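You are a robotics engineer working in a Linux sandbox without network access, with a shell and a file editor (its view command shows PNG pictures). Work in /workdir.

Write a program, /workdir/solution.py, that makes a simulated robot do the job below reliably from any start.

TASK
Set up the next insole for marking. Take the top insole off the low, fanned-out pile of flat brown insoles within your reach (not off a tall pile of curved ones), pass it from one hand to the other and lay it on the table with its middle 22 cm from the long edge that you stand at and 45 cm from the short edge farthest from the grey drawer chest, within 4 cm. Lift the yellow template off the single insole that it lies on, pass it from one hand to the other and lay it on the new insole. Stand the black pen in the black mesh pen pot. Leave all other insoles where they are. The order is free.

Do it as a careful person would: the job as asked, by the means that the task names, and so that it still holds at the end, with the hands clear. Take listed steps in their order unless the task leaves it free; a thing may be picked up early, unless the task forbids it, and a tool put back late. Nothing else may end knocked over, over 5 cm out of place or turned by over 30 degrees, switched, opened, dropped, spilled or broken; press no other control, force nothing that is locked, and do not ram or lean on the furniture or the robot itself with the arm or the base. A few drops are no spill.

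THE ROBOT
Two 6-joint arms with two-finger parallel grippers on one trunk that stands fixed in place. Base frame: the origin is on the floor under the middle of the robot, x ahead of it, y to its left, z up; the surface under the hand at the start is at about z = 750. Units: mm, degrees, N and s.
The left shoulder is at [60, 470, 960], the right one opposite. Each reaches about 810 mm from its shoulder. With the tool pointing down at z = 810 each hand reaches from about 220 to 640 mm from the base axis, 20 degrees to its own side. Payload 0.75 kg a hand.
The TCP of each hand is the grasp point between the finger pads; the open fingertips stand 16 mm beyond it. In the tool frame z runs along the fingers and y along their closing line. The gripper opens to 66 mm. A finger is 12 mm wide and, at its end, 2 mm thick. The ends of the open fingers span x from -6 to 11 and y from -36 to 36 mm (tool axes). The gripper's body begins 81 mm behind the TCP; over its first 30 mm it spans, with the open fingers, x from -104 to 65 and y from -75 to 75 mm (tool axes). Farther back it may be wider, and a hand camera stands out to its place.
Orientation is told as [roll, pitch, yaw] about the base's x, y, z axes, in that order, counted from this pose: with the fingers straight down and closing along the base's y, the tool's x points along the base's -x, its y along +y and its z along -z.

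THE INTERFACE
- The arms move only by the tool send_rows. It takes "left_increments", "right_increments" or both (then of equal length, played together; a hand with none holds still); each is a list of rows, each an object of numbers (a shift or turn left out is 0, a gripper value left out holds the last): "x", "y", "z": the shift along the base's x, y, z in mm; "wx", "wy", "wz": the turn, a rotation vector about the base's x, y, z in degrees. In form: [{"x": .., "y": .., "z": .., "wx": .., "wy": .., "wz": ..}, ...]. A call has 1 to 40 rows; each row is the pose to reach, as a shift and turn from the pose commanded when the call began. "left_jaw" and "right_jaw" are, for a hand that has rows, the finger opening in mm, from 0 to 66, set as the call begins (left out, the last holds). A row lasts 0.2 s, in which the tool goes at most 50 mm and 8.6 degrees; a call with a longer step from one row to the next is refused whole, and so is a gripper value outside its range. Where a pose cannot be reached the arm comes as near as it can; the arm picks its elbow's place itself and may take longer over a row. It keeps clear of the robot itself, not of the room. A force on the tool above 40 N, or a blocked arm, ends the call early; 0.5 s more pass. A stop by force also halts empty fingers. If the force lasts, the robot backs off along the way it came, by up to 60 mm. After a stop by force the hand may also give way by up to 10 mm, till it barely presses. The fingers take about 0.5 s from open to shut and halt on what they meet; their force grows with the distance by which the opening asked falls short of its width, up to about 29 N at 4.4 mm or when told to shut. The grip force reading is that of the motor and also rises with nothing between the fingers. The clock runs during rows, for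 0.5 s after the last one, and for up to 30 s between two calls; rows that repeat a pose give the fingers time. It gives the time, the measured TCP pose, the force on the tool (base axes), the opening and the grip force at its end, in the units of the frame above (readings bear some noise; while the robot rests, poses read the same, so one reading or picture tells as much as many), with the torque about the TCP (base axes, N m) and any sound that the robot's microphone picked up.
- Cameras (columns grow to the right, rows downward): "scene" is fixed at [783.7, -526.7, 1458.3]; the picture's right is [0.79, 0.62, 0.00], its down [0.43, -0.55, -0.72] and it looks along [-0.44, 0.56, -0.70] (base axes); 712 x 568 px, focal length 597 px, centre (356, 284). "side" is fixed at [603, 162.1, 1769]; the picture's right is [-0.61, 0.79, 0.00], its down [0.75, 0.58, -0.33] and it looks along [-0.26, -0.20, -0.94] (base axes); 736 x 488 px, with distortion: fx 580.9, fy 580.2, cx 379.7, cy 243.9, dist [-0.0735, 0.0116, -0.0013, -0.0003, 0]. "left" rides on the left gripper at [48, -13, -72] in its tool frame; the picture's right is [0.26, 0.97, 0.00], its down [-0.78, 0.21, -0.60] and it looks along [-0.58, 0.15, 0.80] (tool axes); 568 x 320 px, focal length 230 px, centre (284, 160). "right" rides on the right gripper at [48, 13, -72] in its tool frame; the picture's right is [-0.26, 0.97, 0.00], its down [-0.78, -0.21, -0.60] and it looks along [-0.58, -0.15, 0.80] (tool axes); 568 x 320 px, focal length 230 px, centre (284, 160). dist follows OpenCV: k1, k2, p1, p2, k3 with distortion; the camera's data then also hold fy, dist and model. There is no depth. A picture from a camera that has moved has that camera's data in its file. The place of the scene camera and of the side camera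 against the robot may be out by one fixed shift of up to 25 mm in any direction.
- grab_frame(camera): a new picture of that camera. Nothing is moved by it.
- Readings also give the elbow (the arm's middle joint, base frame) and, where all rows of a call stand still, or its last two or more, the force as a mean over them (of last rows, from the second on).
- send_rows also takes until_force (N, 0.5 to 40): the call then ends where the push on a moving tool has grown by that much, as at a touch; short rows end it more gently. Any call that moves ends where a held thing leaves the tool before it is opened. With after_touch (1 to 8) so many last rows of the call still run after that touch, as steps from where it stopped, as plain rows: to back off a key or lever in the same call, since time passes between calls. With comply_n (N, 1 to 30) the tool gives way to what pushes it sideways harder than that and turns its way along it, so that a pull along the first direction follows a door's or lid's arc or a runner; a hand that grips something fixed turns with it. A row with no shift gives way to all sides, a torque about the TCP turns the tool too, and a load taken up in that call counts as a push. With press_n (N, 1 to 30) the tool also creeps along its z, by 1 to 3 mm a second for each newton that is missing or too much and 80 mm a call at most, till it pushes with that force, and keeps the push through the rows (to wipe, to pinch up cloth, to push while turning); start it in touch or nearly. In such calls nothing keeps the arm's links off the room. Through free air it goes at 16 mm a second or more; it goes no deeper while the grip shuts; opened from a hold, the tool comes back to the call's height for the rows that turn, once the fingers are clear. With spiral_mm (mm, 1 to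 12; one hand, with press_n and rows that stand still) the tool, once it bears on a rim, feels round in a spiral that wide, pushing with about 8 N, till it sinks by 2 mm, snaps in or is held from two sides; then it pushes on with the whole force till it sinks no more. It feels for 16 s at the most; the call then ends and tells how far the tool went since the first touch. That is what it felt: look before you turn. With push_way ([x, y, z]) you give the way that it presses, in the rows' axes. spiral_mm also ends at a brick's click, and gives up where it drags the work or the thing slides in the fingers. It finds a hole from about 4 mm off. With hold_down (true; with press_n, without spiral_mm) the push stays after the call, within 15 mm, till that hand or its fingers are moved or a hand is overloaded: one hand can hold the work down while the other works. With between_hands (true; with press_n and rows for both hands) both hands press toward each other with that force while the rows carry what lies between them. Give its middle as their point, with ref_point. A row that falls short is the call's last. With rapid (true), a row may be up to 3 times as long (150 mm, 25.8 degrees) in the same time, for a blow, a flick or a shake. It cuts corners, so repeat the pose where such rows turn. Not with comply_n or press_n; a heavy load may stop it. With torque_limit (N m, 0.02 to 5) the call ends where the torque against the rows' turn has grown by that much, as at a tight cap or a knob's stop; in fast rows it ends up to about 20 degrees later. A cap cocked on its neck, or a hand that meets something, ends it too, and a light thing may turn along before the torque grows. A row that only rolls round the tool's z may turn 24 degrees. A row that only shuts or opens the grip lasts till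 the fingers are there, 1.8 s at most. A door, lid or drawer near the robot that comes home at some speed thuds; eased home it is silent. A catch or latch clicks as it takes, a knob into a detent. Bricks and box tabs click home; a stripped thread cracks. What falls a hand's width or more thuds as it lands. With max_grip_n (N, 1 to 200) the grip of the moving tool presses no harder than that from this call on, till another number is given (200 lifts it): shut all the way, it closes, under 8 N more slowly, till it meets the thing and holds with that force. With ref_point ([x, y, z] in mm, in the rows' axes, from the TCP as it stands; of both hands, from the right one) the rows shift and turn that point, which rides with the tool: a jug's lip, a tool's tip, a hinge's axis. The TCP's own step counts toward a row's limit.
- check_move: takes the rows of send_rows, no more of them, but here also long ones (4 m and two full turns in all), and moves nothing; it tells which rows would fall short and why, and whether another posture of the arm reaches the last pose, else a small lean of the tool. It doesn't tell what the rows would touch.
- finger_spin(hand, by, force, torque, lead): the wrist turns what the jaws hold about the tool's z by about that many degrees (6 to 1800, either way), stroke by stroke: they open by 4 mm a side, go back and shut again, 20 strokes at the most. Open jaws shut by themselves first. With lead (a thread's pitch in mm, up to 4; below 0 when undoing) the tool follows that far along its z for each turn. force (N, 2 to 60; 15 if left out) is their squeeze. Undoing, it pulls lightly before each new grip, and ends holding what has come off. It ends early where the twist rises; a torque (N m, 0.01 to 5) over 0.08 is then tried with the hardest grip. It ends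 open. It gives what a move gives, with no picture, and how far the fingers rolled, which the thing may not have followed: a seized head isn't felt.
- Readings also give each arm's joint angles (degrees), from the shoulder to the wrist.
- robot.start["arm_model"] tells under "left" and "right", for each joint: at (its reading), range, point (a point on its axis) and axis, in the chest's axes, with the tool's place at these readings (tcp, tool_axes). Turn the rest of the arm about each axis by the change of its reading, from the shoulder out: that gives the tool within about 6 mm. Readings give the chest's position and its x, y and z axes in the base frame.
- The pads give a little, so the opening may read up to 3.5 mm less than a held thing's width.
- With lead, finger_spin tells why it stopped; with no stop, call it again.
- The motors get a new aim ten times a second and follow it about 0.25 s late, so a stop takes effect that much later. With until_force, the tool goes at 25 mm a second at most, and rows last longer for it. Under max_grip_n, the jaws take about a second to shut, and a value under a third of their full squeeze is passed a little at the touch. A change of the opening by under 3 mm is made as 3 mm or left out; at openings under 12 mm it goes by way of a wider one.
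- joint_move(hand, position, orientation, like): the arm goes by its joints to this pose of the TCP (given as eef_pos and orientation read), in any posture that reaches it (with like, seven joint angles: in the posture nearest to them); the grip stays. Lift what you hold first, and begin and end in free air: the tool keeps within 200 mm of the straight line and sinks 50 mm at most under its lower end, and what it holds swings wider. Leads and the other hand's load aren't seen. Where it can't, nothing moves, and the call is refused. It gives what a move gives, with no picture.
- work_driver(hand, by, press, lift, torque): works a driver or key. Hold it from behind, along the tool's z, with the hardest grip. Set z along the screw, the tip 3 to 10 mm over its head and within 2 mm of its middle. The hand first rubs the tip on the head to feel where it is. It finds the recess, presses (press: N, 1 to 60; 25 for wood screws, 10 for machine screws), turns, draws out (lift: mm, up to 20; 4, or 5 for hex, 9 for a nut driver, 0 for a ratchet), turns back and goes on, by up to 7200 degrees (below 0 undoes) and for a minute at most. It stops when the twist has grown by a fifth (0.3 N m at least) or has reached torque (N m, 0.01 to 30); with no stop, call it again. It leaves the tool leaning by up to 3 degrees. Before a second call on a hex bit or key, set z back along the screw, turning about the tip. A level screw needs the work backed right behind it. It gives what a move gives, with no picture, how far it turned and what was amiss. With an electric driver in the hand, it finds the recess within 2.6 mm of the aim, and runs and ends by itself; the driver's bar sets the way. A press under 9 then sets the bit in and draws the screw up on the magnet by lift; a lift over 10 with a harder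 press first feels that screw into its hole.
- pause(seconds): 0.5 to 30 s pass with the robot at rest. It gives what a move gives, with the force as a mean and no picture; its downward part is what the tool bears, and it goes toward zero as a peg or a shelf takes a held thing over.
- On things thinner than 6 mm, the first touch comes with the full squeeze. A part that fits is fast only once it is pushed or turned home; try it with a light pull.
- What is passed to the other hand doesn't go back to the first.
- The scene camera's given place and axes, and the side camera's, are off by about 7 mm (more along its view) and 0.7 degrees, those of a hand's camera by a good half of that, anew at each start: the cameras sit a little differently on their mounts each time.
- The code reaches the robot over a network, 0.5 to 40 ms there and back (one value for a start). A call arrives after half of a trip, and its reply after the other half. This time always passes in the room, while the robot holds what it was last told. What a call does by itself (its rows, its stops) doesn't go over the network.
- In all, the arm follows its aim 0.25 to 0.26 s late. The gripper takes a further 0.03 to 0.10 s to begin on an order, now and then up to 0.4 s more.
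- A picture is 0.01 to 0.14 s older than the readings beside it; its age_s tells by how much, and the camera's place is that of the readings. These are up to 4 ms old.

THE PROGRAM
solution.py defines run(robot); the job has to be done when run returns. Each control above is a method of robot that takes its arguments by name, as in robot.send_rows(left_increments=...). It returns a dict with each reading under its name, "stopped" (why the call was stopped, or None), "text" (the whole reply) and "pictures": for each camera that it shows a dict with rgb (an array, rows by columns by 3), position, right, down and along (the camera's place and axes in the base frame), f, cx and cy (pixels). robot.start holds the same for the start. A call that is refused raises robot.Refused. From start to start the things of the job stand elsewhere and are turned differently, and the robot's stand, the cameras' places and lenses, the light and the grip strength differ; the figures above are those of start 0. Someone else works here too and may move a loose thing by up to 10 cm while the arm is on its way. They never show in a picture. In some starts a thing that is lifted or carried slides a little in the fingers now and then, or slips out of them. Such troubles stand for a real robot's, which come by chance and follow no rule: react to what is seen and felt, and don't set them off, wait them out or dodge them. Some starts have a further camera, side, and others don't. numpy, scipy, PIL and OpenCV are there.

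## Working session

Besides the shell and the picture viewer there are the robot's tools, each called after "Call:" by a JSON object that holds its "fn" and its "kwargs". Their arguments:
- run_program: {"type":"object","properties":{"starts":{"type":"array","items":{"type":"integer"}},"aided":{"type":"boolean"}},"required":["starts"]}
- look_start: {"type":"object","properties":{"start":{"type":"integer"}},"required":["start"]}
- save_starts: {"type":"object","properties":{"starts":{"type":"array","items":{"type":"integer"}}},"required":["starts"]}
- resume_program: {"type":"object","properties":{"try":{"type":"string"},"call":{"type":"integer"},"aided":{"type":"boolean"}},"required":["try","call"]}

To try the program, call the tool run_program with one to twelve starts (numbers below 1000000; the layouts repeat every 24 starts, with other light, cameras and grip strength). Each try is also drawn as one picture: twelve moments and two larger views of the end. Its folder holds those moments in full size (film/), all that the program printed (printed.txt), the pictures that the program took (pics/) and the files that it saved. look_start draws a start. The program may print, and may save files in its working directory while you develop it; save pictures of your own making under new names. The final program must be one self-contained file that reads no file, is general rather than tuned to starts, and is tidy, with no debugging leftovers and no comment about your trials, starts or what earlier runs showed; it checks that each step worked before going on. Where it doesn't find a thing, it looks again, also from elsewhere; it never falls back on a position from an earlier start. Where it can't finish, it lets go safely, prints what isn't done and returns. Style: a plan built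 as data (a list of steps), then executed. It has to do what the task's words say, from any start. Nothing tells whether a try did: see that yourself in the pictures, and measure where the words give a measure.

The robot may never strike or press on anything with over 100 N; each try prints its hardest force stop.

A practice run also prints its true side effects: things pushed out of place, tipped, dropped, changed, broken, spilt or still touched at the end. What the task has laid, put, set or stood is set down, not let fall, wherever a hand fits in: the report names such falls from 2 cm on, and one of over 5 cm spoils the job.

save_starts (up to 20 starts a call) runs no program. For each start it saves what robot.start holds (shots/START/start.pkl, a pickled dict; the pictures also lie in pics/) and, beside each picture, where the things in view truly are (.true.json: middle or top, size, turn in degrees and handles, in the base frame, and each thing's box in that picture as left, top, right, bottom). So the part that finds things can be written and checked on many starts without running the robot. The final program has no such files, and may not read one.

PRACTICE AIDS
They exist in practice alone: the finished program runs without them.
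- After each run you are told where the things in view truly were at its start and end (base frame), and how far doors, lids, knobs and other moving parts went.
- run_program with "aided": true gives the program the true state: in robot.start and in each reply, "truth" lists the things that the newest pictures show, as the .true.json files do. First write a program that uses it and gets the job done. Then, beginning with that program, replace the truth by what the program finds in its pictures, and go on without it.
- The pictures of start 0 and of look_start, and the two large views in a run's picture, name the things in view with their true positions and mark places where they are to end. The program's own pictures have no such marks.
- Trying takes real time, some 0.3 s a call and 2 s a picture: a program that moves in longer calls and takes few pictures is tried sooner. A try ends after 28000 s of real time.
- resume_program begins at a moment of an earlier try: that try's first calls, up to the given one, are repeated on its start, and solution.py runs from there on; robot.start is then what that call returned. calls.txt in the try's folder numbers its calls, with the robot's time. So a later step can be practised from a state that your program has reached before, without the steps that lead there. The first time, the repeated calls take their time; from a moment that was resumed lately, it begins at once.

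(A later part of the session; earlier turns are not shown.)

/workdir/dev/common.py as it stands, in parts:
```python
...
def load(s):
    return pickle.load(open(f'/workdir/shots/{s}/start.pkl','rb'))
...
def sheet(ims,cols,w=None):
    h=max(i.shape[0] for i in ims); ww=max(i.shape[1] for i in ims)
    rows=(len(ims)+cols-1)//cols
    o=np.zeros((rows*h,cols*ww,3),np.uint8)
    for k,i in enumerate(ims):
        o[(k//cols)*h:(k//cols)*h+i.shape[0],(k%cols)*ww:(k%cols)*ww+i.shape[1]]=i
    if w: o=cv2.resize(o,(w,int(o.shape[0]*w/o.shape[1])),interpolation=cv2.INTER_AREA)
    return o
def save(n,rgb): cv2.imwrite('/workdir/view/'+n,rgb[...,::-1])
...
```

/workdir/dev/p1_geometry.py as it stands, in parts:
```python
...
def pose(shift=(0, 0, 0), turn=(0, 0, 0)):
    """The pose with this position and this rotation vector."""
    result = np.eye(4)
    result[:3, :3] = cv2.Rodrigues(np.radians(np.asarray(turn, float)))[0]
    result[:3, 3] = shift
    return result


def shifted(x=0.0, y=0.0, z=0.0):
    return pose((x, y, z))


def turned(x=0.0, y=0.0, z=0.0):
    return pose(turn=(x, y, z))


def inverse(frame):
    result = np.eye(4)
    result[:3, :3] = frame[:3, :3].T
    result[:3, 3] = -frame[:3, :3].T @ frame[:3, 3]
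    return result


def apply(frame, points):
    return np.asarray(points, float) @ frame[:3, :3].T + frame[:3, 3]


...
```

```bash
cd /workdir/dev; cat common.py xlib.py fingers.py
```

```text
import pickle,json,numpy as np,cv2,glob,os
def load(s):
    return pickle.load(open(f'/workdir/shots/{s}/start.pkl','rb'))
def truth(s):
    seen={}
    for f in sorted(glob.glob(f'/workdir/shots/{s}/pics/*.true.json')):
        for t in json.load(open(f))['things']:
            k=(t['name'],tuple(t.get('centre',t.get('top'))))
            seen.setdefault(k,t)
    return list(seen.values())
def sheet(ims,cols,w=None):
    h=max(i.shape[0] for i in ims); ww=max(i.shape[1] for i in ims)
    rows=(len(ims)+cols-1)//cols
    o=np.zeros((rows*h,cols*ww,3),np.uint8)
    for k,i in enumerate(ims):
        o[(k//cols)*h:(k//cols)*h+i.shape[0],(k%cols)*ww:(k%cols)*ww+i.shape[1]]=i
    if w: o=cv2.resize(o,(w,int(o.shape[0]*w/o.shape[1])),interpolation=cv2.INTER_AREA)
    return o
def save(n,rgb): cv2.imwrite('/workdir/view/'+n,rgb[...,::-1])
def proj(p,X):
    X=np.asarray(X,float)-p['position']
    x=X@p['right']/(X@p['along']); y=X@p['down']/(X@p['along'])
    if 'dist' in p:
        k1,k2,p1,p2,k3=p['dist']; r2=x*x+y*y; g=1+k1*r2+k2*r2*r2+k3*r2**3
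        x,y=x*g+2*p1*x*y+p2*(r2+2*x*x), y*g+p1*(r2+2*y*y)+2*p2*x*y
    return np.stack([p['f']*x+p['cx'],p.get('fy',p['f'])*y+p['cy']],-1)
def ortho(p,x0,x1,y0,y1,z,res=1.0):
    # picture: up = +x, left = +y
    xs=np.arange(x1,x0,-res); ys=np.arange(y1,y0,-res)
    X,Y=np.meshgrid(xs,ys,indexing='ij')
    uv=proj(p,np.stack([X,Y,np.full_like(X,z)],-1)).astype(np.float32)
    return cv2.remap(p['rgb'],uv[...,0],uv[...,1],cv2.INTER_CUBIC)
def pic(run,name):
    b=f'/workdir/runs/{run}/pics/{name}'
    p={k:(np.array(v) if isinstance(v,list) else v) for k,v in json.load(open(b+'.json')).items()}
    p['rgb']=cv2.imread(b+'.png')[...,::-1].copy(); return p
def pics(run,cam=''):
    return [os.path.basename(f)[:-4] for f in sorted(glob.glob(f'/workdir/runs/{run}/pics/*{cam}.png'))]
def label(im,t):
    im=im.copy(); cv2.putText(im,str(t),(5,20),0,0.6,(255,0,0),2); return im
import numpy as np, pickle, time
from scipy.spatial.transform import Rotation as Rot
R0=np.diag([-1.,1,-1])
def rot(v): return Rot.from_rotvec(np.radians(np.asarray(v,float))).as_matrix()
def rotvec(R): return np.degrees(Rot.from_matrix(R).as_rotvec())
def Rof(rpy): return Rot.from_euler('xyz',rpy,degrees=True).as_matrix()@R0
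class X:
    def __init__(s,robot):
        s.r=robot; s.last=robot.start; s.log=[]; s.cmd={h:s.pose(h) for h in('left','right')}
    def pose(s,h): return np.array(s.last[h+'_eef_pos'],float),Rof(s.last[h+'_orientation'])
    def rec(s,tag,o):
        s.log.append((tag,{k:v for k,v in o.items() if k!='pictures'},{h:s.cmd[h] for h in s.cmd}))
    def rows(s,dp,dw,step=30,ang=6,hold=2):
        n=max(1,int(np.ceil(max(np.linalg.norm(dp)/step,np.linalg.norm(dw)/ang))))
        fr=[(i+1)/n for i in range(n)]+[1]*hold
        return [dict(zip(('x','y','z','wx','wy','wz'),map(float,np.r_[dp*f,dw*f]))) for f in fr]
    def by(s,h,dp=(0,0,0),dw=(0,0,0),jaw=None,step=30,ang=6,hold=2,tag='',**kw):
        dp=np.array(dp,float);dw=np.array(dw,float)
        a={h+'_increments':s.rows(dp,dw,step,ang,hold)}
        if jaw is not None:a[h+'_jaw']=jaw
        o=s.r.send_rows(**a,**kw); s.last=o
        s.cmd[h]=(s.cmd[h][0]+dp,rot(dw)@s.cmd[h][1]); s.rec(tag,o)
        p,R=s.pose(h)
        print(f"{tag:10s} {h} t={o['t']:.1f} p={p} rpy={o[h+'_orientation']} err={np.round(p-s.cmd[h][0],1)} {np.round(rotvec(R@s.cmd[h][1].T),1)} F={o[h+'_force']} open={o[h+'_opening']} g={o[h+'_grasp_force']} stop={o['stopped']}")
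        return o
    def to(s,h,p,R,**kw):
        return s.by(h,np.array(p,float)-s.cmd[h][0],rotvec(R@s.cmd[h][1].T),**kw)
    def fix(s,h,p,R,**kw):
        q,Q=s.pose(h); return s.by(h,np.array(p,float)-q,rotvec(R@Q.T),**kw)
    def grab(s,c,tag=''):
        o=s.r.grab_frame(camera=c); s.log.append((tag,o,dict(s.cmd))); return o
    def done(s): pickle.dump(s.log,open('log.pkl','wb'))
def thing(o,name): return [t for t in o['truth'] if t['name']==name][0]
def Rz(a): return rot((0,0,a))
def Ry(a): return rot((0,a,0))
def Rx(a): return rot((a,0,0))
L1,L2,L3,OFF=305.9,300.,199.7,11.25
def fk(h,q):
    s=-1 if h=='left' else 1
    q1,q2,q4,q5,q6,q7=q
    S=np.array([60,-470.*s,960]); A=Rz(s*q1)
    E=S+A@Ry(q2+OFF)@[0,0,L1]; F=A@Ry(q2+q4); W=E+F@[0,0,L2]
    R=F@Rz(s*q5)@Ry(q6)@Rz(s*q7)
    return W+R[:,2]*L3,R,E,W
def ik(h,p,R):
    s=-1 if h=='left' else 1
    W=np.asarray(p,float)-R[:,2]*L3-[60,-470.*s,960]; d=np.linalg.norm(W)
    if d>=L1+L2: return None
    az=np.degrees(np.arctan2(W[1],W[0])); el=np.degrees(np.arctan2(np.hypot(*W[:2]),W[2]))
    a=np.degrees(np.arccos((L1*L1+d*d-L2*L2)/(2*L1*d))); b=np.degrees(np.arccos((L2*L2+d*d-L1*L1)/(2*L2*d)))
    q2=el-a-OFF; q4=el+b-q2
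    e=Rot.from_matrix((Rz(az)@Ry(q2+q4)).T@R).as_euler('ZYZ',degrees=True)
    return np.array([s*az,q2,q4,s*e[0],e[1],s*e[2]])
def joints(o,h): return np.delete(np.array(o[h+'_joint angles'],float),2)
from common import *
exec(open('p1_geometry.py').read()); exec(open('p2_picture.py').read())
from xlib import Rof
from scipy.optimize import least_squares
np.set_printoptions(precision=2,suppress=True,linewidth=200)
def tool(o,h):
    T=np.eye(4); T[:3,:3]=Rof(o[h+'_orientation']); T[:3,3]=o[h+'_eef_pos']; return T
NOM={}
for h in('left','right'):
    L=[inverse(tool(d,h))@camera_pose(d['pictures'][h]) for d in map(load,range(40))]
    NOM[h]=pose(np.mean([l[:3,3] for l in L],0),np.degrees(Rotation.from_matrix([l[:3,:3] for l in L]).mean().as_rotvec()))
    if __name__=='__main__': print(h,NOM[h][:3,3],turn_of(NOM[h]),np.std([l[:3,3] for l in L],0))
def model(g,op):
    B=np.array([g[0],g[1],g[2]]);C=np.array([g[3],g[4],g[5]]);A=B+[g[6],g[7],-25];Dd=C+[g[8],g[9],-25]
    P=[];T=[];S=[]
    for s in(1,-1):
        V=[(v+[0,op/2,0])*[1,s,1] for v in(A,B,C,Dd)]
        for (a,b),f in zip(zip(V,V[1:]),(np.linspace(0,.9,9),np.linspace(.25,.75,5),np.linspace(.15,1,9))):
            P+=[a+(b-a)*k for k in f];T+=[unit(b-a)]*len(f);S+=[s]*len(f)
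    return np.array(P),np.array(T),np.array(S)
def pn(p,g,op):
    P,T,S=model(g,op);u=p.project(P);t=unit(p.project(P+T)-u);return u,np.c_[t[:,1],-t[:,0]]*-S[:,None]
if __name__=='__main__':
    V=[]
    for r in('005_start1','005_start7','005_start16','005_start19'):
        for h in NOM: V.append((h,[(Picture(pic(r,n)),op) for n,op in zip(pics(r,h)[1:4],(66,44,22))]))
    for s in range(20):
        V.append(('right',[(Picture(load(s)['pictures']['right']),66)]))
    g=np.array([6,0,16,-5,0,16,8,8,-8,0.]);M=np.zeros((len(V),6))
    def dark(rgb): return ramp(rgb.max(-1),75,45)
    for reach in(25,20,14,8,4,3,2,2):
        obs=[]
        for i,(h,L) in enumerate(V):
            for p,op in L:
                p.pose=moved(NOM[h],M[i]);u,n=pn(p,g,op);d,w=find_edges(p,u,n,reach,dark);obs.append((i,h,p,op,u+n*d[:,None],w))
        def res(x):
            r=[]
            for i,h,p,op,e,w in obs:
                p.pose=moved(NOM[h],x[10+6*i:16+6*i]);u,n=pn(p,x[:10],op);r.append(((e-u)*n).sum(1)*w/.3)
            return np.r_[np.concatenate(r),(x[10:].reshape(-1,6)/[2.5,2.5,2.5,.25,.25,.25]).ravel(),(x[:10]-g)/10]
        S=np.zeros((len(res(np.r_[g,M.ravel()])),10+M.size));S[:,:10]=1
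        for k,o in enumerate(obs): S[46*k:46*k+46,10+6*o[0]:16+6*o[0]]=1
        S[46*len(obs):-10,10:]=np.eye(M.size)
        r=least_squares(res,np.r_[g,M.ravel()],loss='soft_l1',f_scale=max(2,reach/2),jac_sparsity=S,max_nfev=12,x_scale='jac');g=r.x[:10];M=r.x[10:].reshape(-1,6)
        print(reach,g,np.median(np.abs(r.fun[:46*len(obs)]))*.3,np.mean([o[5].mean() for o in obs]))
    print(M[:10],M.mean(0),M.std(0))
    ims=[]
    for i,h,p,op,e,w in obs[12:18]:
        p.pose=moved(NOM[h],M[i]);u,n=pn(p,g,op);im=cv2.resize((255*(p.rgb/255)**.5).astype(np.uint8),None,fx=2,fy=2)
        for a,b in zip(u,n): cv2.line(im,tuple((a*2+.5).astype(int)),tuple(((a+b*3)*2+.5).astype(int)),(255,0,0))
        ims.append(im[100:500,270:870])
    save('z.png',sheet(ims,3))
```

```bash
cd /workdir/dev; cat shapefit.py; python3 -c "
import pickle,numpy as np
np.set_printoptions(precision=1,suppress=True,linewidth=200)
T,I=pickle.load(open('shapes.pkl','rb'))
for s in T: print('T',s[0],s[1],np.array(s[2]).tolist())
for s in I: print('I',s[0],s[1],np.round(np.array(s[2]),1).tolist())
" | cut -c1-1500; cat e3.py; cat /workdir/shots/0/pics/000_scene.true.json | head -c 5000
```

```text
from fingers import *
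exec(open('p3_shape.py').read())
from calib import offs
cams=pickle.load(open('cams2.pkl','rb'))
def I(px): return [(550-.25*b,325-.25*a) for a,b in px]
ins=I([(240,50),(175,68),(125,120),(88,195),(73,290),(83,390),(110,470),(143,540),(157,610),(156,680),(145,770),(135,860),(138,930),(160,1000),(205,1045),(255,1060),(300,1052),(350,1015),(380,950),(387,870),(387,780),(386,680),(391,590),(408,510),(428,430),(436,340),(420,250),(390,170),(350,105),(300,62)])
ins=[(x,y,793+5*np.sin(np.pi*np.clip((x-284)/162,0,1))**2) for x,y in ins]
def Tm(px,z): return [(460-.25*b,195-.25*(a-520),z) for a,b in px]
tpl=[(.8,0,Tm([(968,345),(978,290),(970,220),(945,165),(900,123),(835,108),(770,123),(725,160),(700,194)],761)),
(.8,0,Tm([(700,194),(660,194)],763)),(1,3,Tm([(652,196),(628,270),(613,362)],760)),(.8,0,Tm([(622,365),(657,367)],763)),
(.8,0,Tm([(658,370),(670,440),(695,520),(710,600),(711,670),(705,736)],763)),
(.8,0,Tm([(705,738),(640,735)],765)),(1,3,Tm([(634,737),(629,816)],762)),(.8,0,Tm([(636,818),(693,822)],765)),
(.8,0,Tm([(692,824),(683,900),(685,960),(715,1005),(765,1023),(815,1005),(845,960),(852,895)],761)),
(.8,0,Tm([(852,893),(910,895)],760)),(1,3,Tm([(922,893),(925,787)],755)),(.8,0,Tm([(910,787),(853,783)],760)),
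(.8,0,Tm([(853,780),(853,690),(860,610),(878,550),(900,514)],761)),
(.8,0,Tm([(902,513),(940,510)],758)),(1,3,Tm([(953,508),(995,430),(1020,347)],754)),(.8,0,Tm([(1008,345),(970,345)],758))]
def handviews(runs,tags):
    out=[]
    for r in runs:
        s=int(r.split('start')[1]); log=pickle.load(open(f'/workdir/runs/{r}/log.pkl','rb'))
        for tag,o,c in log:
            if tag in tags and 'pictures' in o:
                p=Picture(list(o['pictures'].values())[0]); p.pose[:3,3]-=offs(s); out.append(p)
    return out
def refine(colour,st,fixed,free,closed,reaches,skip=None):
    base=[np.array(c,float) for _,_,c in st]
    nrm=[unit(np.cross((np.roll(b,-1,0)-np.roll(b,1,0)) if closed else np.gradient(b,axis=0),(0,0,1))) for b in base]
    n=sum(map(len,base)); m=len(st); counts=None
    def stretches(x):
        o=[];k=0
        for j,b in enumerate(base):
            c=b+nrm[j]*x[k:k+len(b),None]; c[:,2]+=x[n+k:n+k+len(b)]; k+=len(b)
            o.append((st[j][0]+x[2*n+j],st[j][1]+x[2*n+m+j],np.vstack([c,c[:1]]) if closed else c))
        return o
    x=np.zeros(2*n+2*m); counts=Outline(colour,stretches(x)).counts
    views=fixed+free; F=np.zeros((len(views),6)); ctr=pose(np.vstack(base).mean(0))
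    fr=lambda v: moved(ctr,v)@inverse(ctr)
    for reach in reaches:
        O=Outline(colour,stretches(x),counts); H=np.zeros((len(x),len(x))); gsum=np.zeros(len(x)); errs=[]
        Os=[Outline(colour,stretches(x+.05*e),counts) for e in np.eye(len(x))]
        for i,p in enumerate(views):
            isfree=i>=len(fixed); sig=np.array([10,10,10,4,4,4.]) if isfree else np.array([.3,.3,.3,.05,.05,.05])
            for rr in ([25,18,12,8,5,3] if isfree and reach==reaches[0] else [])+[reach]*2:
                u,nn=O.silhouette(p,fr(F[i])); d,w=find_edges(p,u,nn,rr,colour)
                if skip: w=w*skip(O,p)
                sc=max(.5,rr/3); w=np.sqrt(w/(1+(d/sc)**2)**2)/max(.3,rr/4)
                Jp=np.array([((O.silhouette(p,fr(F[i]+.05*e))[0]-u)*nn).sum(1)/.05 for e in np.eye(6)]).T*w[:,None]
                A=Jp.T@Jp+np.diag(sig**-2); dv=np.linalg.solve(A,Jp.T@(d*w)-F[i]/sig**2); F[i]+=dv
            Js=np.array([((o.silhouette(p,fr(F[i]-dv))[0]-u)*nn).sum(1)/.05 for o in Os]).T*w[:,None]
            H+=Js.T@Js-Js.T@Jp@np.linalg.solve(A,Jp.T@Js); gsum+=Js.T@(d*w-Jp@dv); errs.append(np.abs(d[w>.3]))
        pr=np.r_[np.full(n,1.),np.full(n,.5 if closed else 1.5),np.full(m,.3),np.full(m,.7)]**-2.*20
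        x+=np.linalg.solve(H+np.diag(pr),gsum-pr*x); print(reach,np.median(np.concatenate(errs[:len(fixed)])),np.median(np.concatenate(errs[len(fixed):])),flush=True)
    return stretches(x),F[len(fixed):],[fr(v) for v in F[len(fixed):]]
def draw(p,O,T,k=1.5,reach=2):
    u,n=O.silhouette(p,T); d,w=find_edges(p,u,n,reach,O.colour); im=cv2.resize((255*(p.rgb/255)**.7).astype(np.uint8),None,fx=k,fy=k)
    for a,b,c in zip(u,d,w):
        if np.abs(a).max()<3000: cv2.circle(im,tuple((((a+.5)*k-.5)*16).astype(int)),16,(0,255,0) if c>.3 and abs(b)<1 else (255,0,0),-1,cv2.LINE_AA,4)
    return im
if __name__=='__main__':
    fixed=[Picture(p) for p in cams.values()]; runs=['005_start1','005_start7','005_start16']
    free=handviews(runs,('tpl',)); st,F,T=refine(yellow,tpl,fixed,free,False,(3,2,2,1.5,1.5)); print(F)
    for s in st: print(round(s[0],1),round(s[1],1),s[2].round(1).tolist())
    O=Outline(yellow,st); ims=[draw(p,O,t)[::-1,::-1][:,130:730] for p,t in zip(free[:3],T)]
    def skip(O,p): return ~((O.normals[:,1]>.3)&(p.eye[1]>-300))
    free=handviews(runs,('pile',)); si,F,T=refine(brown,[(2.4,.4,ins)],fixed,free,True,(2,2,1.5,1.5),skip); print(F)
    print(si[0][0],si[0][1],si[0][2].round(1).tolist())
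    O=Outline(brown,si); ims+=[draw(p,O,t)[::-1,::-1][:,130:730] for p,t in list(zip(free,T))[4:8:1]]; del ims[5]
    pickle.dump((st,si),open('shapes.pkl','wb')); save('z.png',sheet(ims,3))
T 0.8081502068264808 -0.2249441589487526 [[373.7082212783753, 82.77021703106406, 760.100829396084], [387.51736237240533, 81.58514827533259, 759.5848493280391], [404.36993442340406, 84.88661203256036, 760.1703547287867], [417.3688782822888, 90.6638400945427, 760.6787486350042], [427.660809508391, 100.82348961837921, 761.1966117179414], [431.95918354456, 116.25, 761.981625552281], [428.57106473334744, 132.17904878303696, 762.5328438967821], [419.7988322261006, 143.5459584007592, 762.860518522703], [411.4683444336237, 149.95694842972827, 762.4197290982503]]
T 0.7919482201342568 -0.12386747741626211 [[411.08633366075713, 150.0, 763.2865215101875], [411.3811747297351, 160.0, 763.419627287522]]
T 0.9979641307968193 2.7751929375642486 [[410.9291041690505, 161.78140452123907, 759.1410900208601], [392.58255238956247, 168.35137683762477, 758.0292645109793], [369.42778842346337, 171.3071023305754, 759.1633215903116]]
T 0.7981828704221328 -0.024631203487757155 [[368.7768241980574, 169.49846718868244, 763.1388620619217], [368.15239114886555, 160.75557764863626, 763.0064793466524]]
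T 0.7906021545366753 0.05013162094392243 [[367.432016114845, 160.89657266340407, 762.8770512656013], [349.94595172581506, 157.71911462507404, 762.5329712764313], [329.9310556949298, 151.5257772202809, 762.7302623252], [310.0274211939859, 147.24292630638237, 763.1922147403307], [292.49367257022527, 147.07789391012705, 763.7763696880924], [276.0174199601842, 148.94161956202612, 763.8379284193462]]
T 0.7949257167860396 -0.014793352866651097 [[275.360167596606, 148.75645380323357, 764.984045938413], [276.3372410150594, 164.99597349161263, 765.3594818534116]]
T 0.9885342947982684 2.7986840799394432 [[275.7415173433666, 166.365974025192, 761.2747452419769], [255.9930118298317, 167.63958691134061, 760.9056947366066]]
T 0.7856180310223853 -0.20794804085931148 [[255.77509613432323, 165.98069500811766, 764.6196709976351], [254.67540452999978, 151.73769091017544, 764.3694238629921]]
T 0.7516832063260869 -0.2936859445172421 [[253.99886660820312, 151.9904291359375, 762.1177046799307], [234.97886522478618, 153.8393815101313, 762.2116742195063], [219.9902612827914, 153.7819551658407, 760.8554371308884], [208.0456591402925, 146.80466842701964, 760.1140744046535], [203.81271072580782, 133.75, 759.3603132583177], [208.50267167811134, 121.05522894651267, 759.1286275488079], [220.28811552984558, 114.6065596833247, 759.2982065712941], [236.35662011413694, 112.990043916986, 760.5461910801707]]
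T 0.8017703047431286 0.09664735616577327 [[236.2646946851586, 112.01673466602901, 760.300751584906], [235.61037577023757, 97.52205600792284, 760.0653893319021]]
T 0.9783647768162554 2.446523493091579 [[236.80666464274844, 96.50215071044525, 755.3773652125711], [263.30859876377775, 95.82048965348005, 755.095408849529]]
T 0.7652529278071516 -0.5465322599627552 [[262.311108944097, 97.56588709164231, 761.0692961704], [263.2260706935482, 111.82185468817205, 761.5794047773186]]
T 0.7970785852869509 -0.09993463401585144 [[265.0, 112.43719860854442, 762.0098614706905], [287.53942057118263, 112.7073567287212, 762.1119336386726], [307.57038912032397, 110.39417907381406, 761.1804897778491], [322.55154600590487, 105.62371041417161, 760.5256312870332], [331.82736073372695, 100.53568120064412, 760.2969577224254]]
T 0.8241628158143056 0.38313165614382 [[331.18013003753066, 99.45501026612084, 758.928096745813], [331.7167190811239, 89.93816203272031, 759.2405515163605]]
T 0.9961474598643899 2.8269411050713145 [[333.0506902949909, 86.8441391192688, 754.4604254071452], [352.8313673100905, 77.04627070036676, 753.712858114276], [373.3979544407198, 70.49120874318973, 753.5818869866462]]
T 0.7778644414625846 -0.4175864757373689 [[372.5354373813661, 73.0, 758.706042378023], [372.73621376756057, 82.5, 758.99536494211]]
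I 2.4004225527573784 0.35134833691336664 [[537.4, 265.0, 793.1], [533.0, 281.2, 793.0], [520.0, 293.8, 793.0], [501.2, 303.0, 793.0], [477.5, 306.5, 792.9], [452.5, 304.1, 792.9], [432.4, 297.7, 793.4], [415.0, 289.4, 794.7], [397.5, 285.8, 796.3], [380.0, 286.2, 797.7], [357.5, 288.9, 797.9], [335.0, 291.5, 796.5], [317.4, 290.8, 794.9], [299.9, 285.2, 793.5], [288.4, 273.9, 793.1], [284.5, 261.3, 793.1], [286.8, 249.9, 793.1], [296.4, 237.7, 793.5], [312.7, 230.6, 794.6], [332.5, 228.5, 796.6], [355.0, 228.7, 797.9], [380.0, 228.6, 797.4], [402.5, 227.0, 795.7], [422.5, 222.8, 794.1], [442.5, 218.2, 793.2], [465.0, 216.2, 793.0], [487.8, 218.9, 793.2], [508.2, 226.1, 793.0], [524.5, 236.6, 792.7], [534.7, 249.9, 792.7], [537.4, 265.0, 793.1]]
def run(robot):
    x=X(robot); D=R0
    c=np.array(thing(robot.start,'right insole')['centre'])
    t=np.array(thing(robot.start,'left marking template')['centre'])
    pen=np.array(thing(robot.start,'pen')['centre'])
    def tip(p,R): return np.array(p,float)-16*R[:,2]
    R=Ry(10)@D
    x.to('right',(pen[0]-20,pen[1]-60,900),D,tag='r')
    for j in (66,44,22):
        x.by('right',jaw=j,hold=3); x.grab('right',f'jaw{j}')
    x.by('right',jaw=66)
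    x.to('right',(300,-300,950),D,tag='r')
    x.to('left',(t[0]+20,t[1]-110,900),Ry(-10)@D,tag='l')
    for j in (66,44,22):
        x.by('left',jaw=j,hold=3); x.grab('left',f'jaw{j}')
    x.by('left',jaw=66)
    x.to('left',tip(c+[-90,0,150],D),D,tag='pile'); x.grab('left','pile')
    for dx,z in ((-40,90),(-10,50),(-10,25)):
        x.to('left',tip(c+[dx,-4,z],R),R,tag='pile'); x.grab('left','pile')
    x.by('left',(0,0,60))
    x.to('left',tip(t+[-60,0,150],D),D,tag='tpl'); x.grab('left','tpl')
    for dx,z in ((-20,70),(-10,30)):
        x.to('left',tip(t+[dx,5,z],R),R,tag='tpl'); x.grab('left','tpl')
    x.by('left',(0,0,100))
    x.to('left',(330,420,1000),D)
    R=Rz(15)@Ry(-45)@D
    x.to('right',tip((max(t[0]+50,430),t[1]-130,880),R),R,tag='lean'); x.grab('right','lean')
    x.to('right',tip((max(t[0]+50,430),t[1]-130,810),R),R,tag='lean'); x.grab('right','lean')
    x.grab('scene')
    x.done()
{"time_s": 0.0, "things": [{"name": "right insole", "centre": [410.0, 261.0, 796.0], "size": [254.0, 92.0, 11.0], "yaw": 0.0, "tilt": 0, "foot_top_z": [790.0, 801.0], "box": [402, 183, 530, 245]}, {"name": "table marking spot", "top": [500.0, -20.0, 750.0], "size": [480.0, 220.0], "yaw": -90.0}, {"name": "left marking template", "centre": [315.0, 125.0, 759.0], "size": [231.0, 108.0, 13.0], "yaw": -5.0, "tilt": 3, "foot_top_z": [748.0, 771.0], "box": [327, 214, 431, 279]}, {"name": "pen", "centre": [324.0, -92.0, 755.0], "size": [150.0, 10.0, 10.0], "yaw": -63.0, "tilt": 0, "foot_top_z": [750.0, 761.0], "box": [283, 285, 311, 356]}, {"name": "pen pot", "centre": [584.0, -209.0, 799.0], "size": [80.0, 80.0, 98.0], "yaw": -66.0, "tilt": 0, "foot_top_z": [750.0, 848.0], "box": [358, 396, 428, 495]}, {"name": "left insole", "centre": [351.0, 147.0, 755.0], "size": [254.0, 92.0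, 11.0], "yaw": -3.0, "tilt": 1, "foot_top_z": [747.0, 763.0], "box": [350, 216, 460, 287]}, {"name": "left insole", "centre": [410.0, 264.0, 790.0], "size": [254.0, 92.0, 11.0], "yaw": 0.0, "tilt": 0, "foot_top_z": [784.0, 796.0], "box": [407, 191, 528, 248]}, {"name": "left insole", "centre": [410.0, 269.0, 784.0], "size": [254.0, 92.0, 11.0], "yaw": 0.0, "tilt": 0, "foot_top_z": [779.0, 790.0], "box": [409, 201, 529, 250]}, {"name": "left insole", "centre": [410.0, 276.0, 778.0], "size": [254.0, 92.0, 11.0], "yaw": 0.0, "tilt": 0, "foot_top_z": [773.0, 784.0]}, {"name": "left insole", "centre": [410.0, 283.0, 773.0], "size": [254.0, 92.0, 11.0], "yaw": 0.0, "tilt": 0, "foot_top_z": [767.0, 778.0]}, {"name": "left insole", "centre": [410.0, 290.0, 767.0], "size": [254.0, 92.0, 11.0], "yaw": 0.0, "tilt": 0, "foot_top_z": [761.0, 773.0], "box": [503, 234, 532, 251]}, {"name": "left insole", "centre": [410.0, 297.0, 761.0], "size": [254.0, 92.0, 11.0], "yaw": 0.0, "tilt": 0, "foot_top_z": [756.0, 767.0]}, {"name": "left insole", "centre": [410.0, 304.0, 756.0], "size": [254.0, 92.0, 11.0], "yaw": 0.0, "tilt": 0, "foot_top_z": [750.0, 761.0]}, {"name": "wedge insole", "centre": [687.0, 12.0, 812.0], "size": [262.0, 92.0, 19.0], "yaw": -102.0, "tilt": 1, "foot_top_z": [802.0, 823.0], "box": [473, 319, 574, 427]}, {"name": "wedge insole", "centre": [700.0, 9.0, 835.0], "size": [262.0, 92.0, 19.0], "yaw": -103.0, "tilt": 1, "foot_top_z": [824.0, 846.0], "box": [483, 313, 607, 417]}, {"name": "wedge insole", "centre": [694.0, 14.0, 820.0], "size": [262.0, 92.0, 19.0], "yaw": -101.0, "tilt": 1, "foot_top_z": [809.0, 830.0], "box": [481, 315, 585, 418]}]}
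```

View /workdir/start0/pics/000_scene.png

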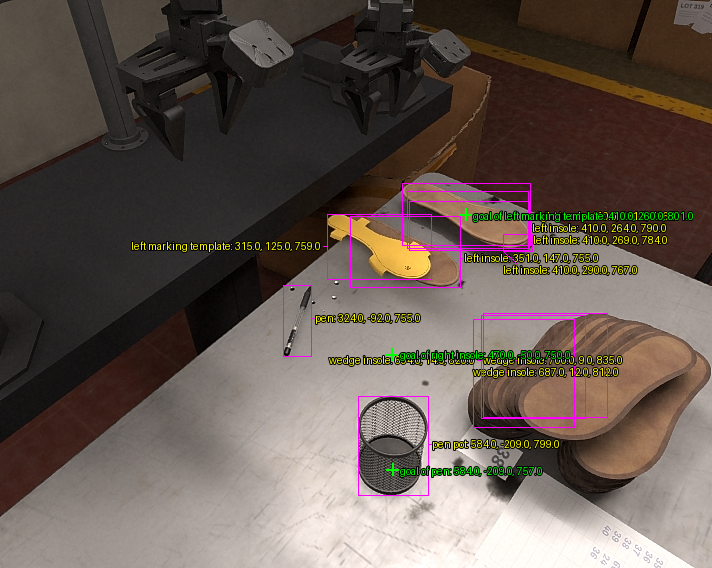

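View /workdir/view/scene0.png

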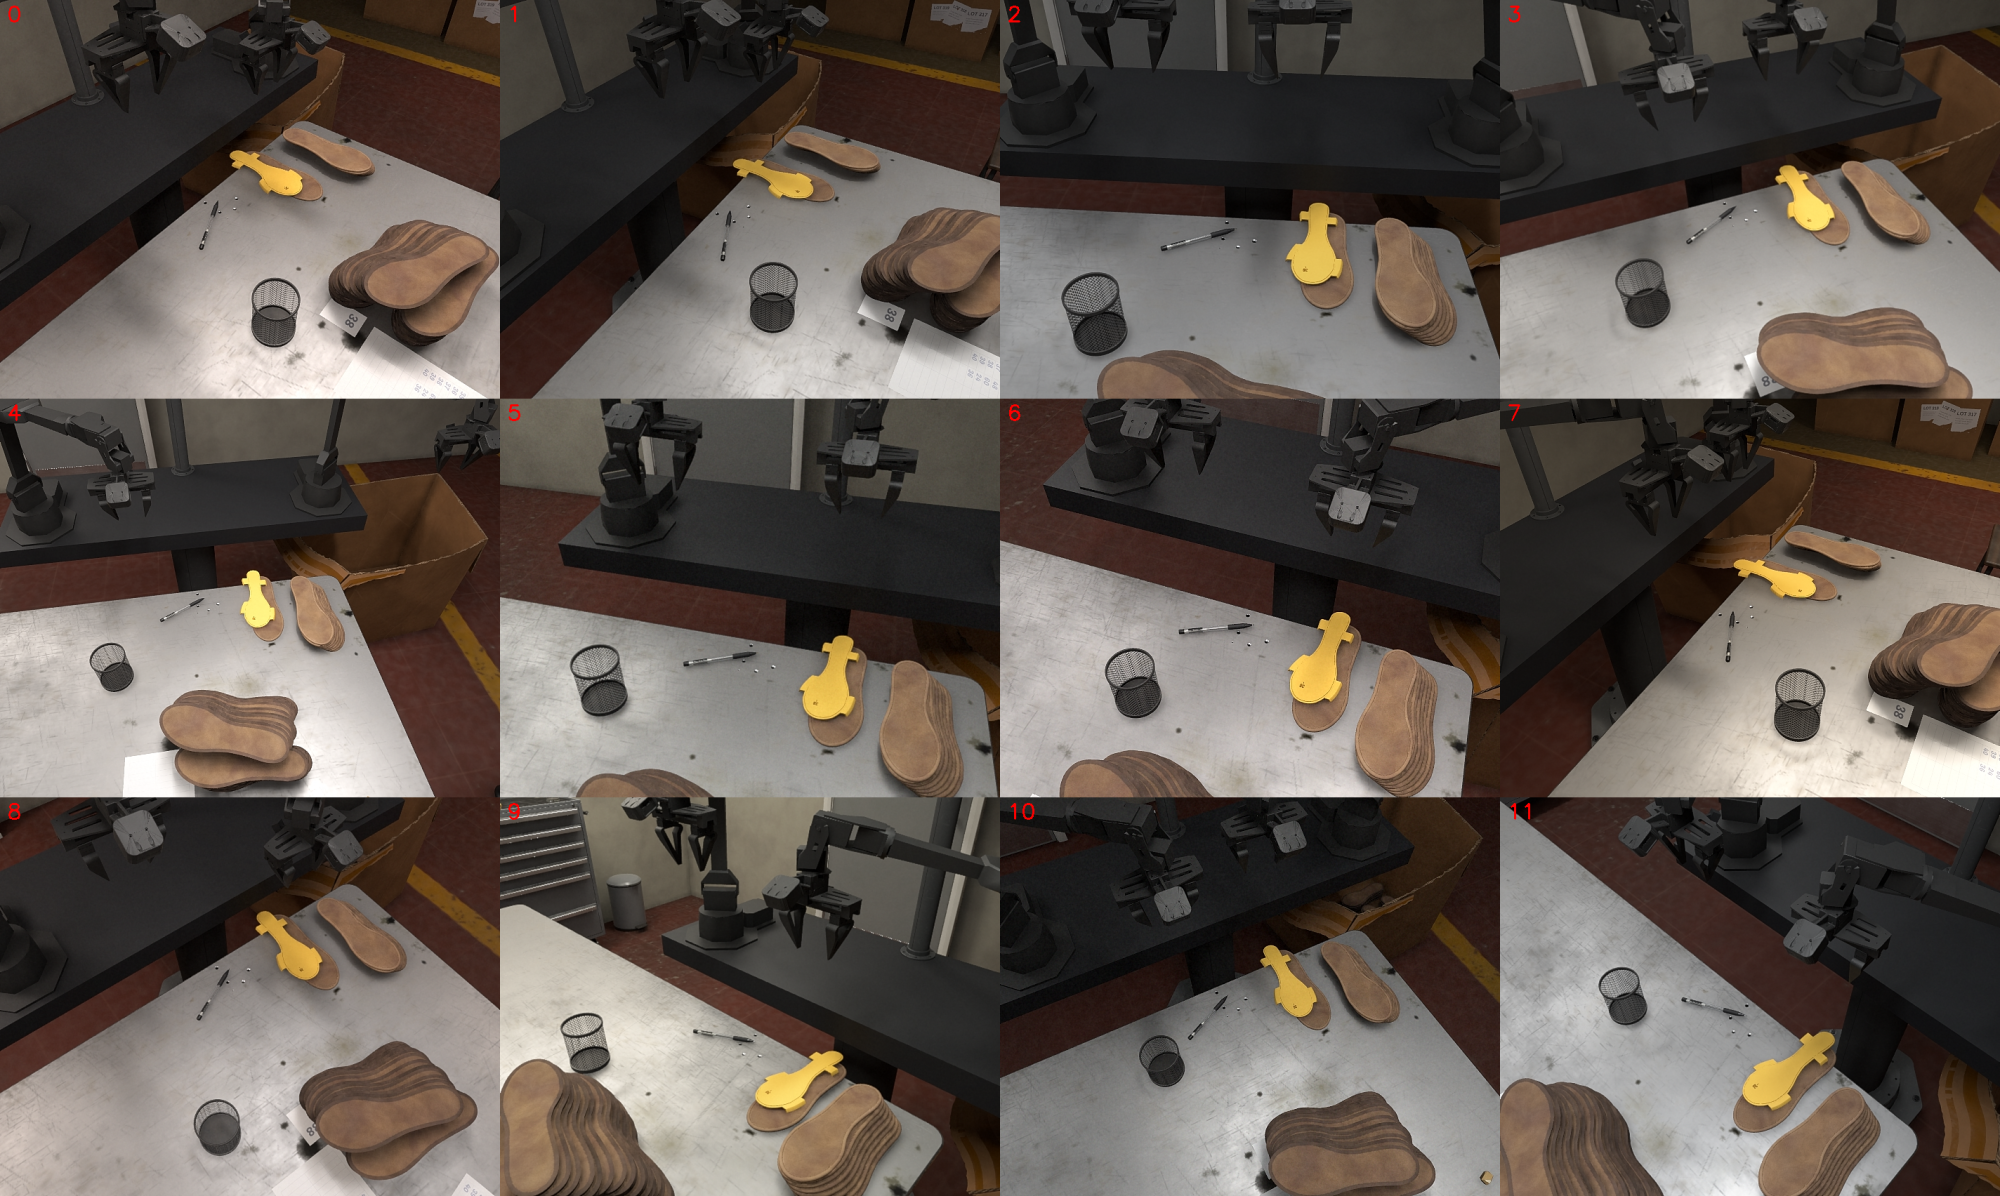

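```bash
cd /workdir/dev; cat > v1.py <<'E'
from common import *
ims=[]
for r in ('005_start1','005_start7','005_start16'):
    log=pickle.load(open(f'/workdir/runs/{r}/log.pkl','rb'))
    P=[list(o['pictures'].values())[0]['rgb'] for t,o,c in log if t=='pile' and 'pictures' in o]
    ims+=[cv2.resize(p[::-1,::-1][:,100:460],None,fx=1.35,fy=1.35,interpolation=cv2.INTER_CUBIC) for p in P]
save('z.png',sheet(ims,4))
E
python3 v1.py
```

```text
(no output)
```

View /workdir/view/z.png

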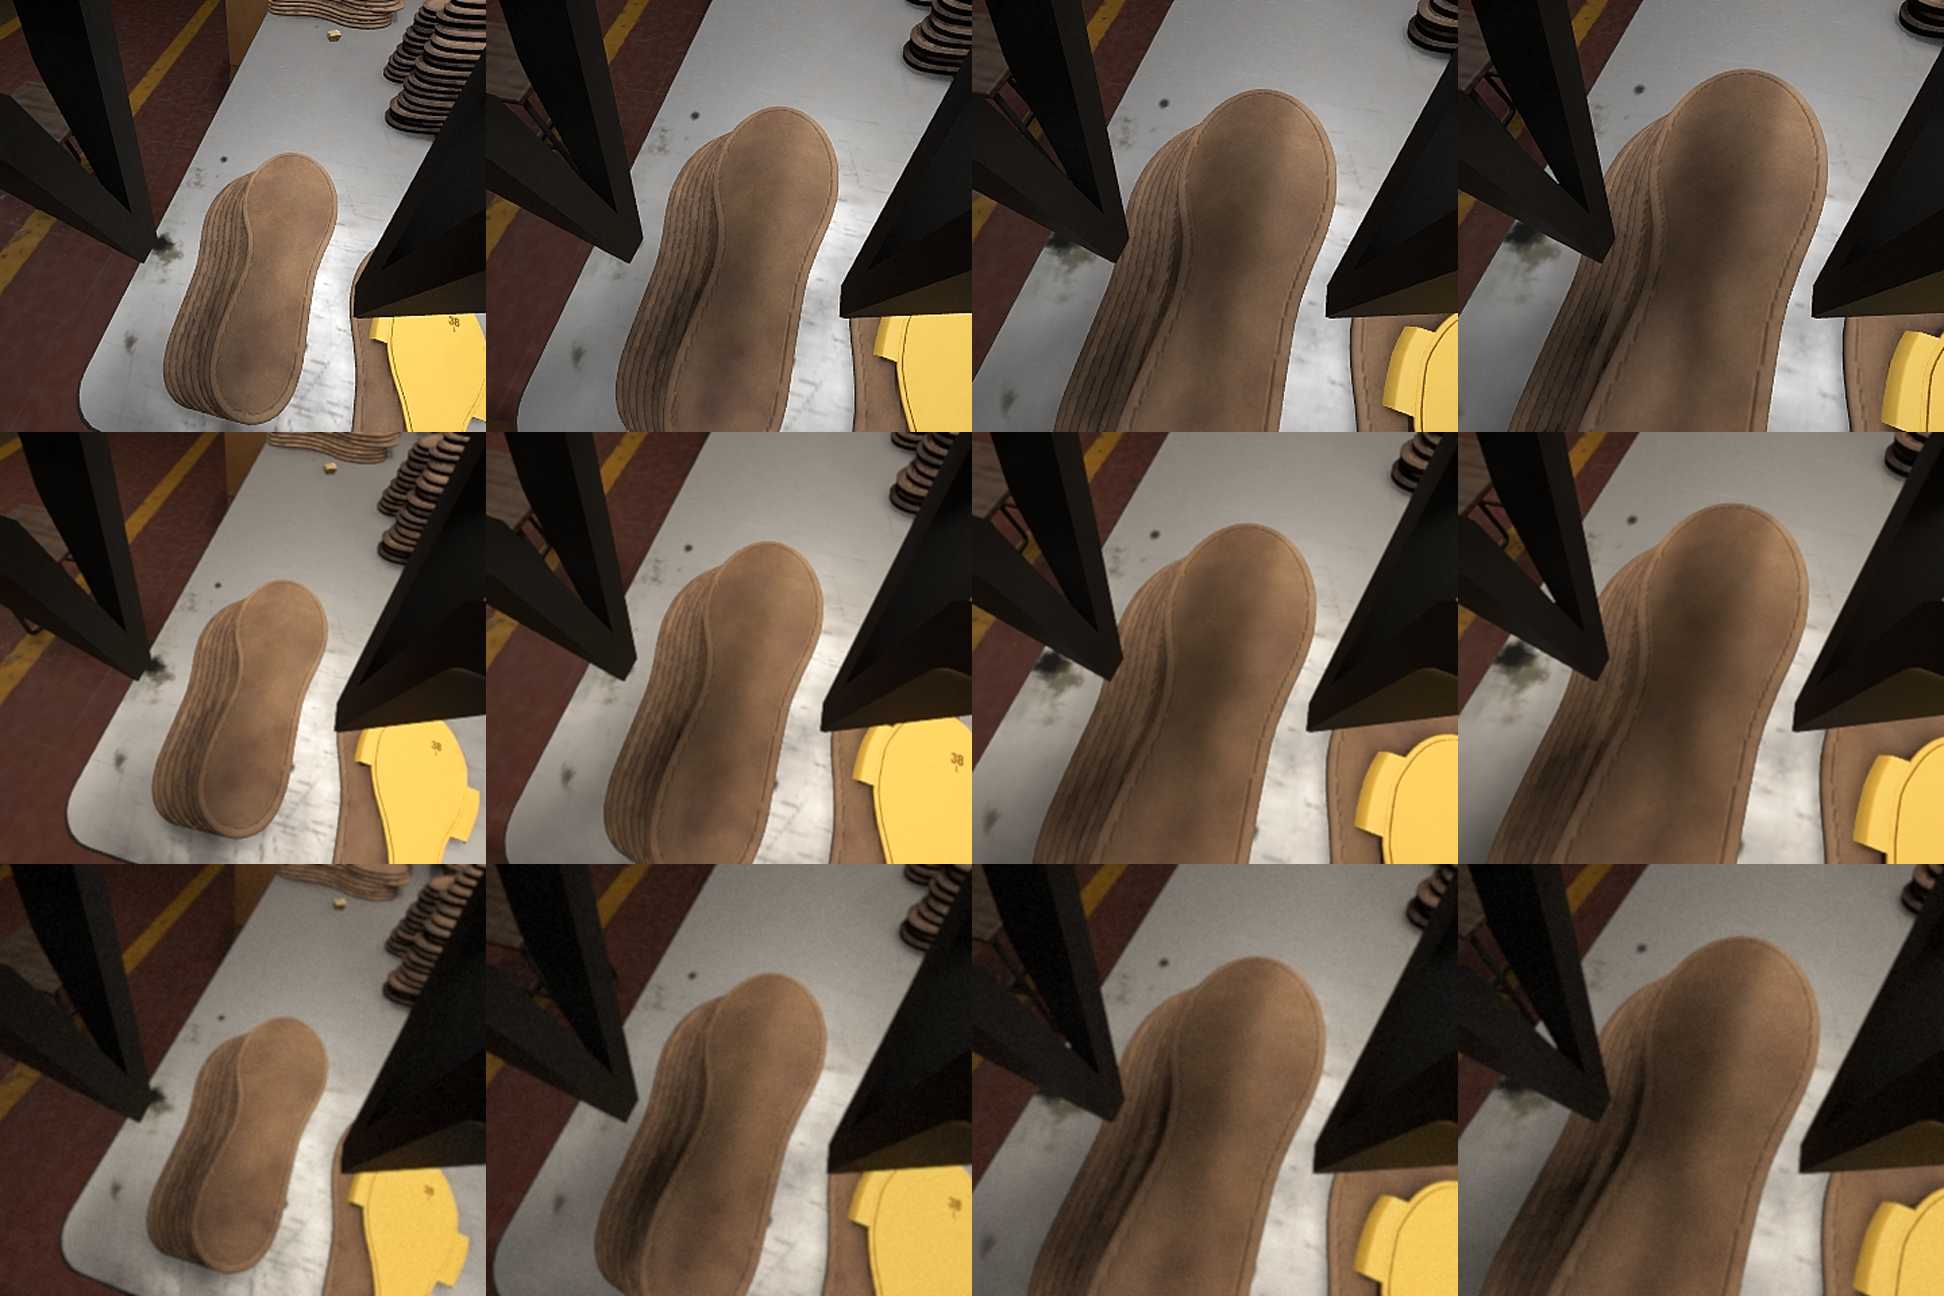

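```bash
cd /workdir/dev; cat > conv.py <<'E'
import pickle,numpy as np
exec(open('p1_geometry.py').read())
T,I=pickle.load(open('shapes.pkl','rb'))
F=pose((317.5,125,759),(0,0,-5))@turned(3,0,0)@shifted(z=-6.5)
for r,w,c in T: print((round(r,1),round(w,1),[tuple(p) for p in apply(inverse(F),c).round(1).tolist()]))
c=np.array(I[0][2])-[411,261.3,790]
print([tuple(p) for p in c[:-1,:2].round(1).tolist()])
E
python3 conv.py
```

```text
(np.float64(0.8), np.float64(-0.2), [(59.7, -37.1, 9.5), (73.5, -37.1, 9.0), (90.0, -32.3, 9.4), (102.5, -25.4, 9.5), (111.8, -14.3, 9.5), (114.8, 1.4, 9.4), (110.0, 17.0, 9.1), (100.3, 27.6, 8.9), (91.4, 33.2, 8.2)])
(np.float64(0.8), np.float64(-0.1), [(91.1, 33.2, 9.1), (90.5, 43.2, 8.7)])
(np.float64(1.0), np.float64(2.8), [(89.9, 44.7, 4.3), (71.0, 49.6, 2.9), (47.7, 50.6, 4.0)])
(np.float64(0.8), np.float64(-0.0), [(47.2, 48.9, 8.1), (47.3, 40.2, 8.4)])
(np.float64(0.8), np.float64(0.1), [(46.6, 40.3, 8.3), (29.5, 35.6, 8.2), (10.1, 27.7, 8.8), (-9.4, 21.7, 9.6), (-26.8, 20.0, 10.2), (-43.4, 20.5, 10.3)])
(np.float64(0.8), np.float64(-0.0), [(-44.0, 20.3, 11.4), (-44.5, 36.5, 11.0)])
(np.float64(1.0), np.float64(2.8), [(-45.2, 37.6, 6.8), (-65.0, 37.2, 6.5)])
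(np.float64(0.8), np.float64(-0.2), [(-65.1, 35.7, 10.3), (-64.9, 21.4, 10.8)])
(np.float64(0.8), np.float64(-0.3), [(-65.6, 21.5, 8.5), (-84.7, 21.7, 8.6), (-99.6, 20.2, 7.3), (-110.9, 12.2, 7.0), (-114.0, -1.2, 6.9), (-108.2, -13.4, 7.3), (-95.9, -18.8, 7.8), (-79.8, -18.9, 9.0)])
(np.float64(0.8), np.float64(0.1), [(-79.8, -19.9, 8.8), (-79.2, -34.4, 9.4)])
(np.float64(1.0), np.float64(2.4), [(-77.9, -35.6, 4.7), (-51.4, -33.9, 4.4)])
(np.float64(0.8), np.float64(-0.5), [(-52.6, -32.0, 10.2), (-52.9, -17.7, 10.0)])
(np.float64(0.8), np.float64(-0.1), [(-51.2, -16.9, 10.4), (-28.8, -14.7, 10.4), (-8.6, -15.3, 9.5), (6.7, -18.8, 9.0), (16.4, -23.0, 9.0)])
(np.float64(0.8), np.float64(0.4), [(15.9, -24.2, 7.7), (17.2, -33.6, 8.5)])
(np.float64(1.0), np.float64(2.8), [(18.8, -36.8, 3.9), (39.4, -44.9, 3.6), (60.4, -49.6, 3.7)])
(np.float64(0.8), np.float64(-0.4), [(59.4, -47.0, 8.7), (58.7, -37.5, 8.5)])
[(126.4, 3.7), (122.0, 19.9), (109.0, 32.5), (90.2, 41.7), (66.5, 45.2), (41.5, 42.8), (21.4, 36.4), (4.0, 28.1), (-13.5, 24.5), (-31.0, 24.9), (-53.5, 27.6), (-76.0, 30.2), (-93.6, 29.5), (-111.1, 23.9), (-122.6, 12.6), (-126.5, -0.0), (-124.2, -11.4), (-114.6, -23.6), (-98.3, -30.7), (-78.5, -32.8), (-56.0, -32.6), (-31.0, -32.7), (-8.5, -34.3), (11.5, -38.5), (31.5, -43.1), (54.0, -45.1), (76.8, -42.4), (97.2, -35.2), (113.5, -24.7), (123.7, -11.4)]
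```

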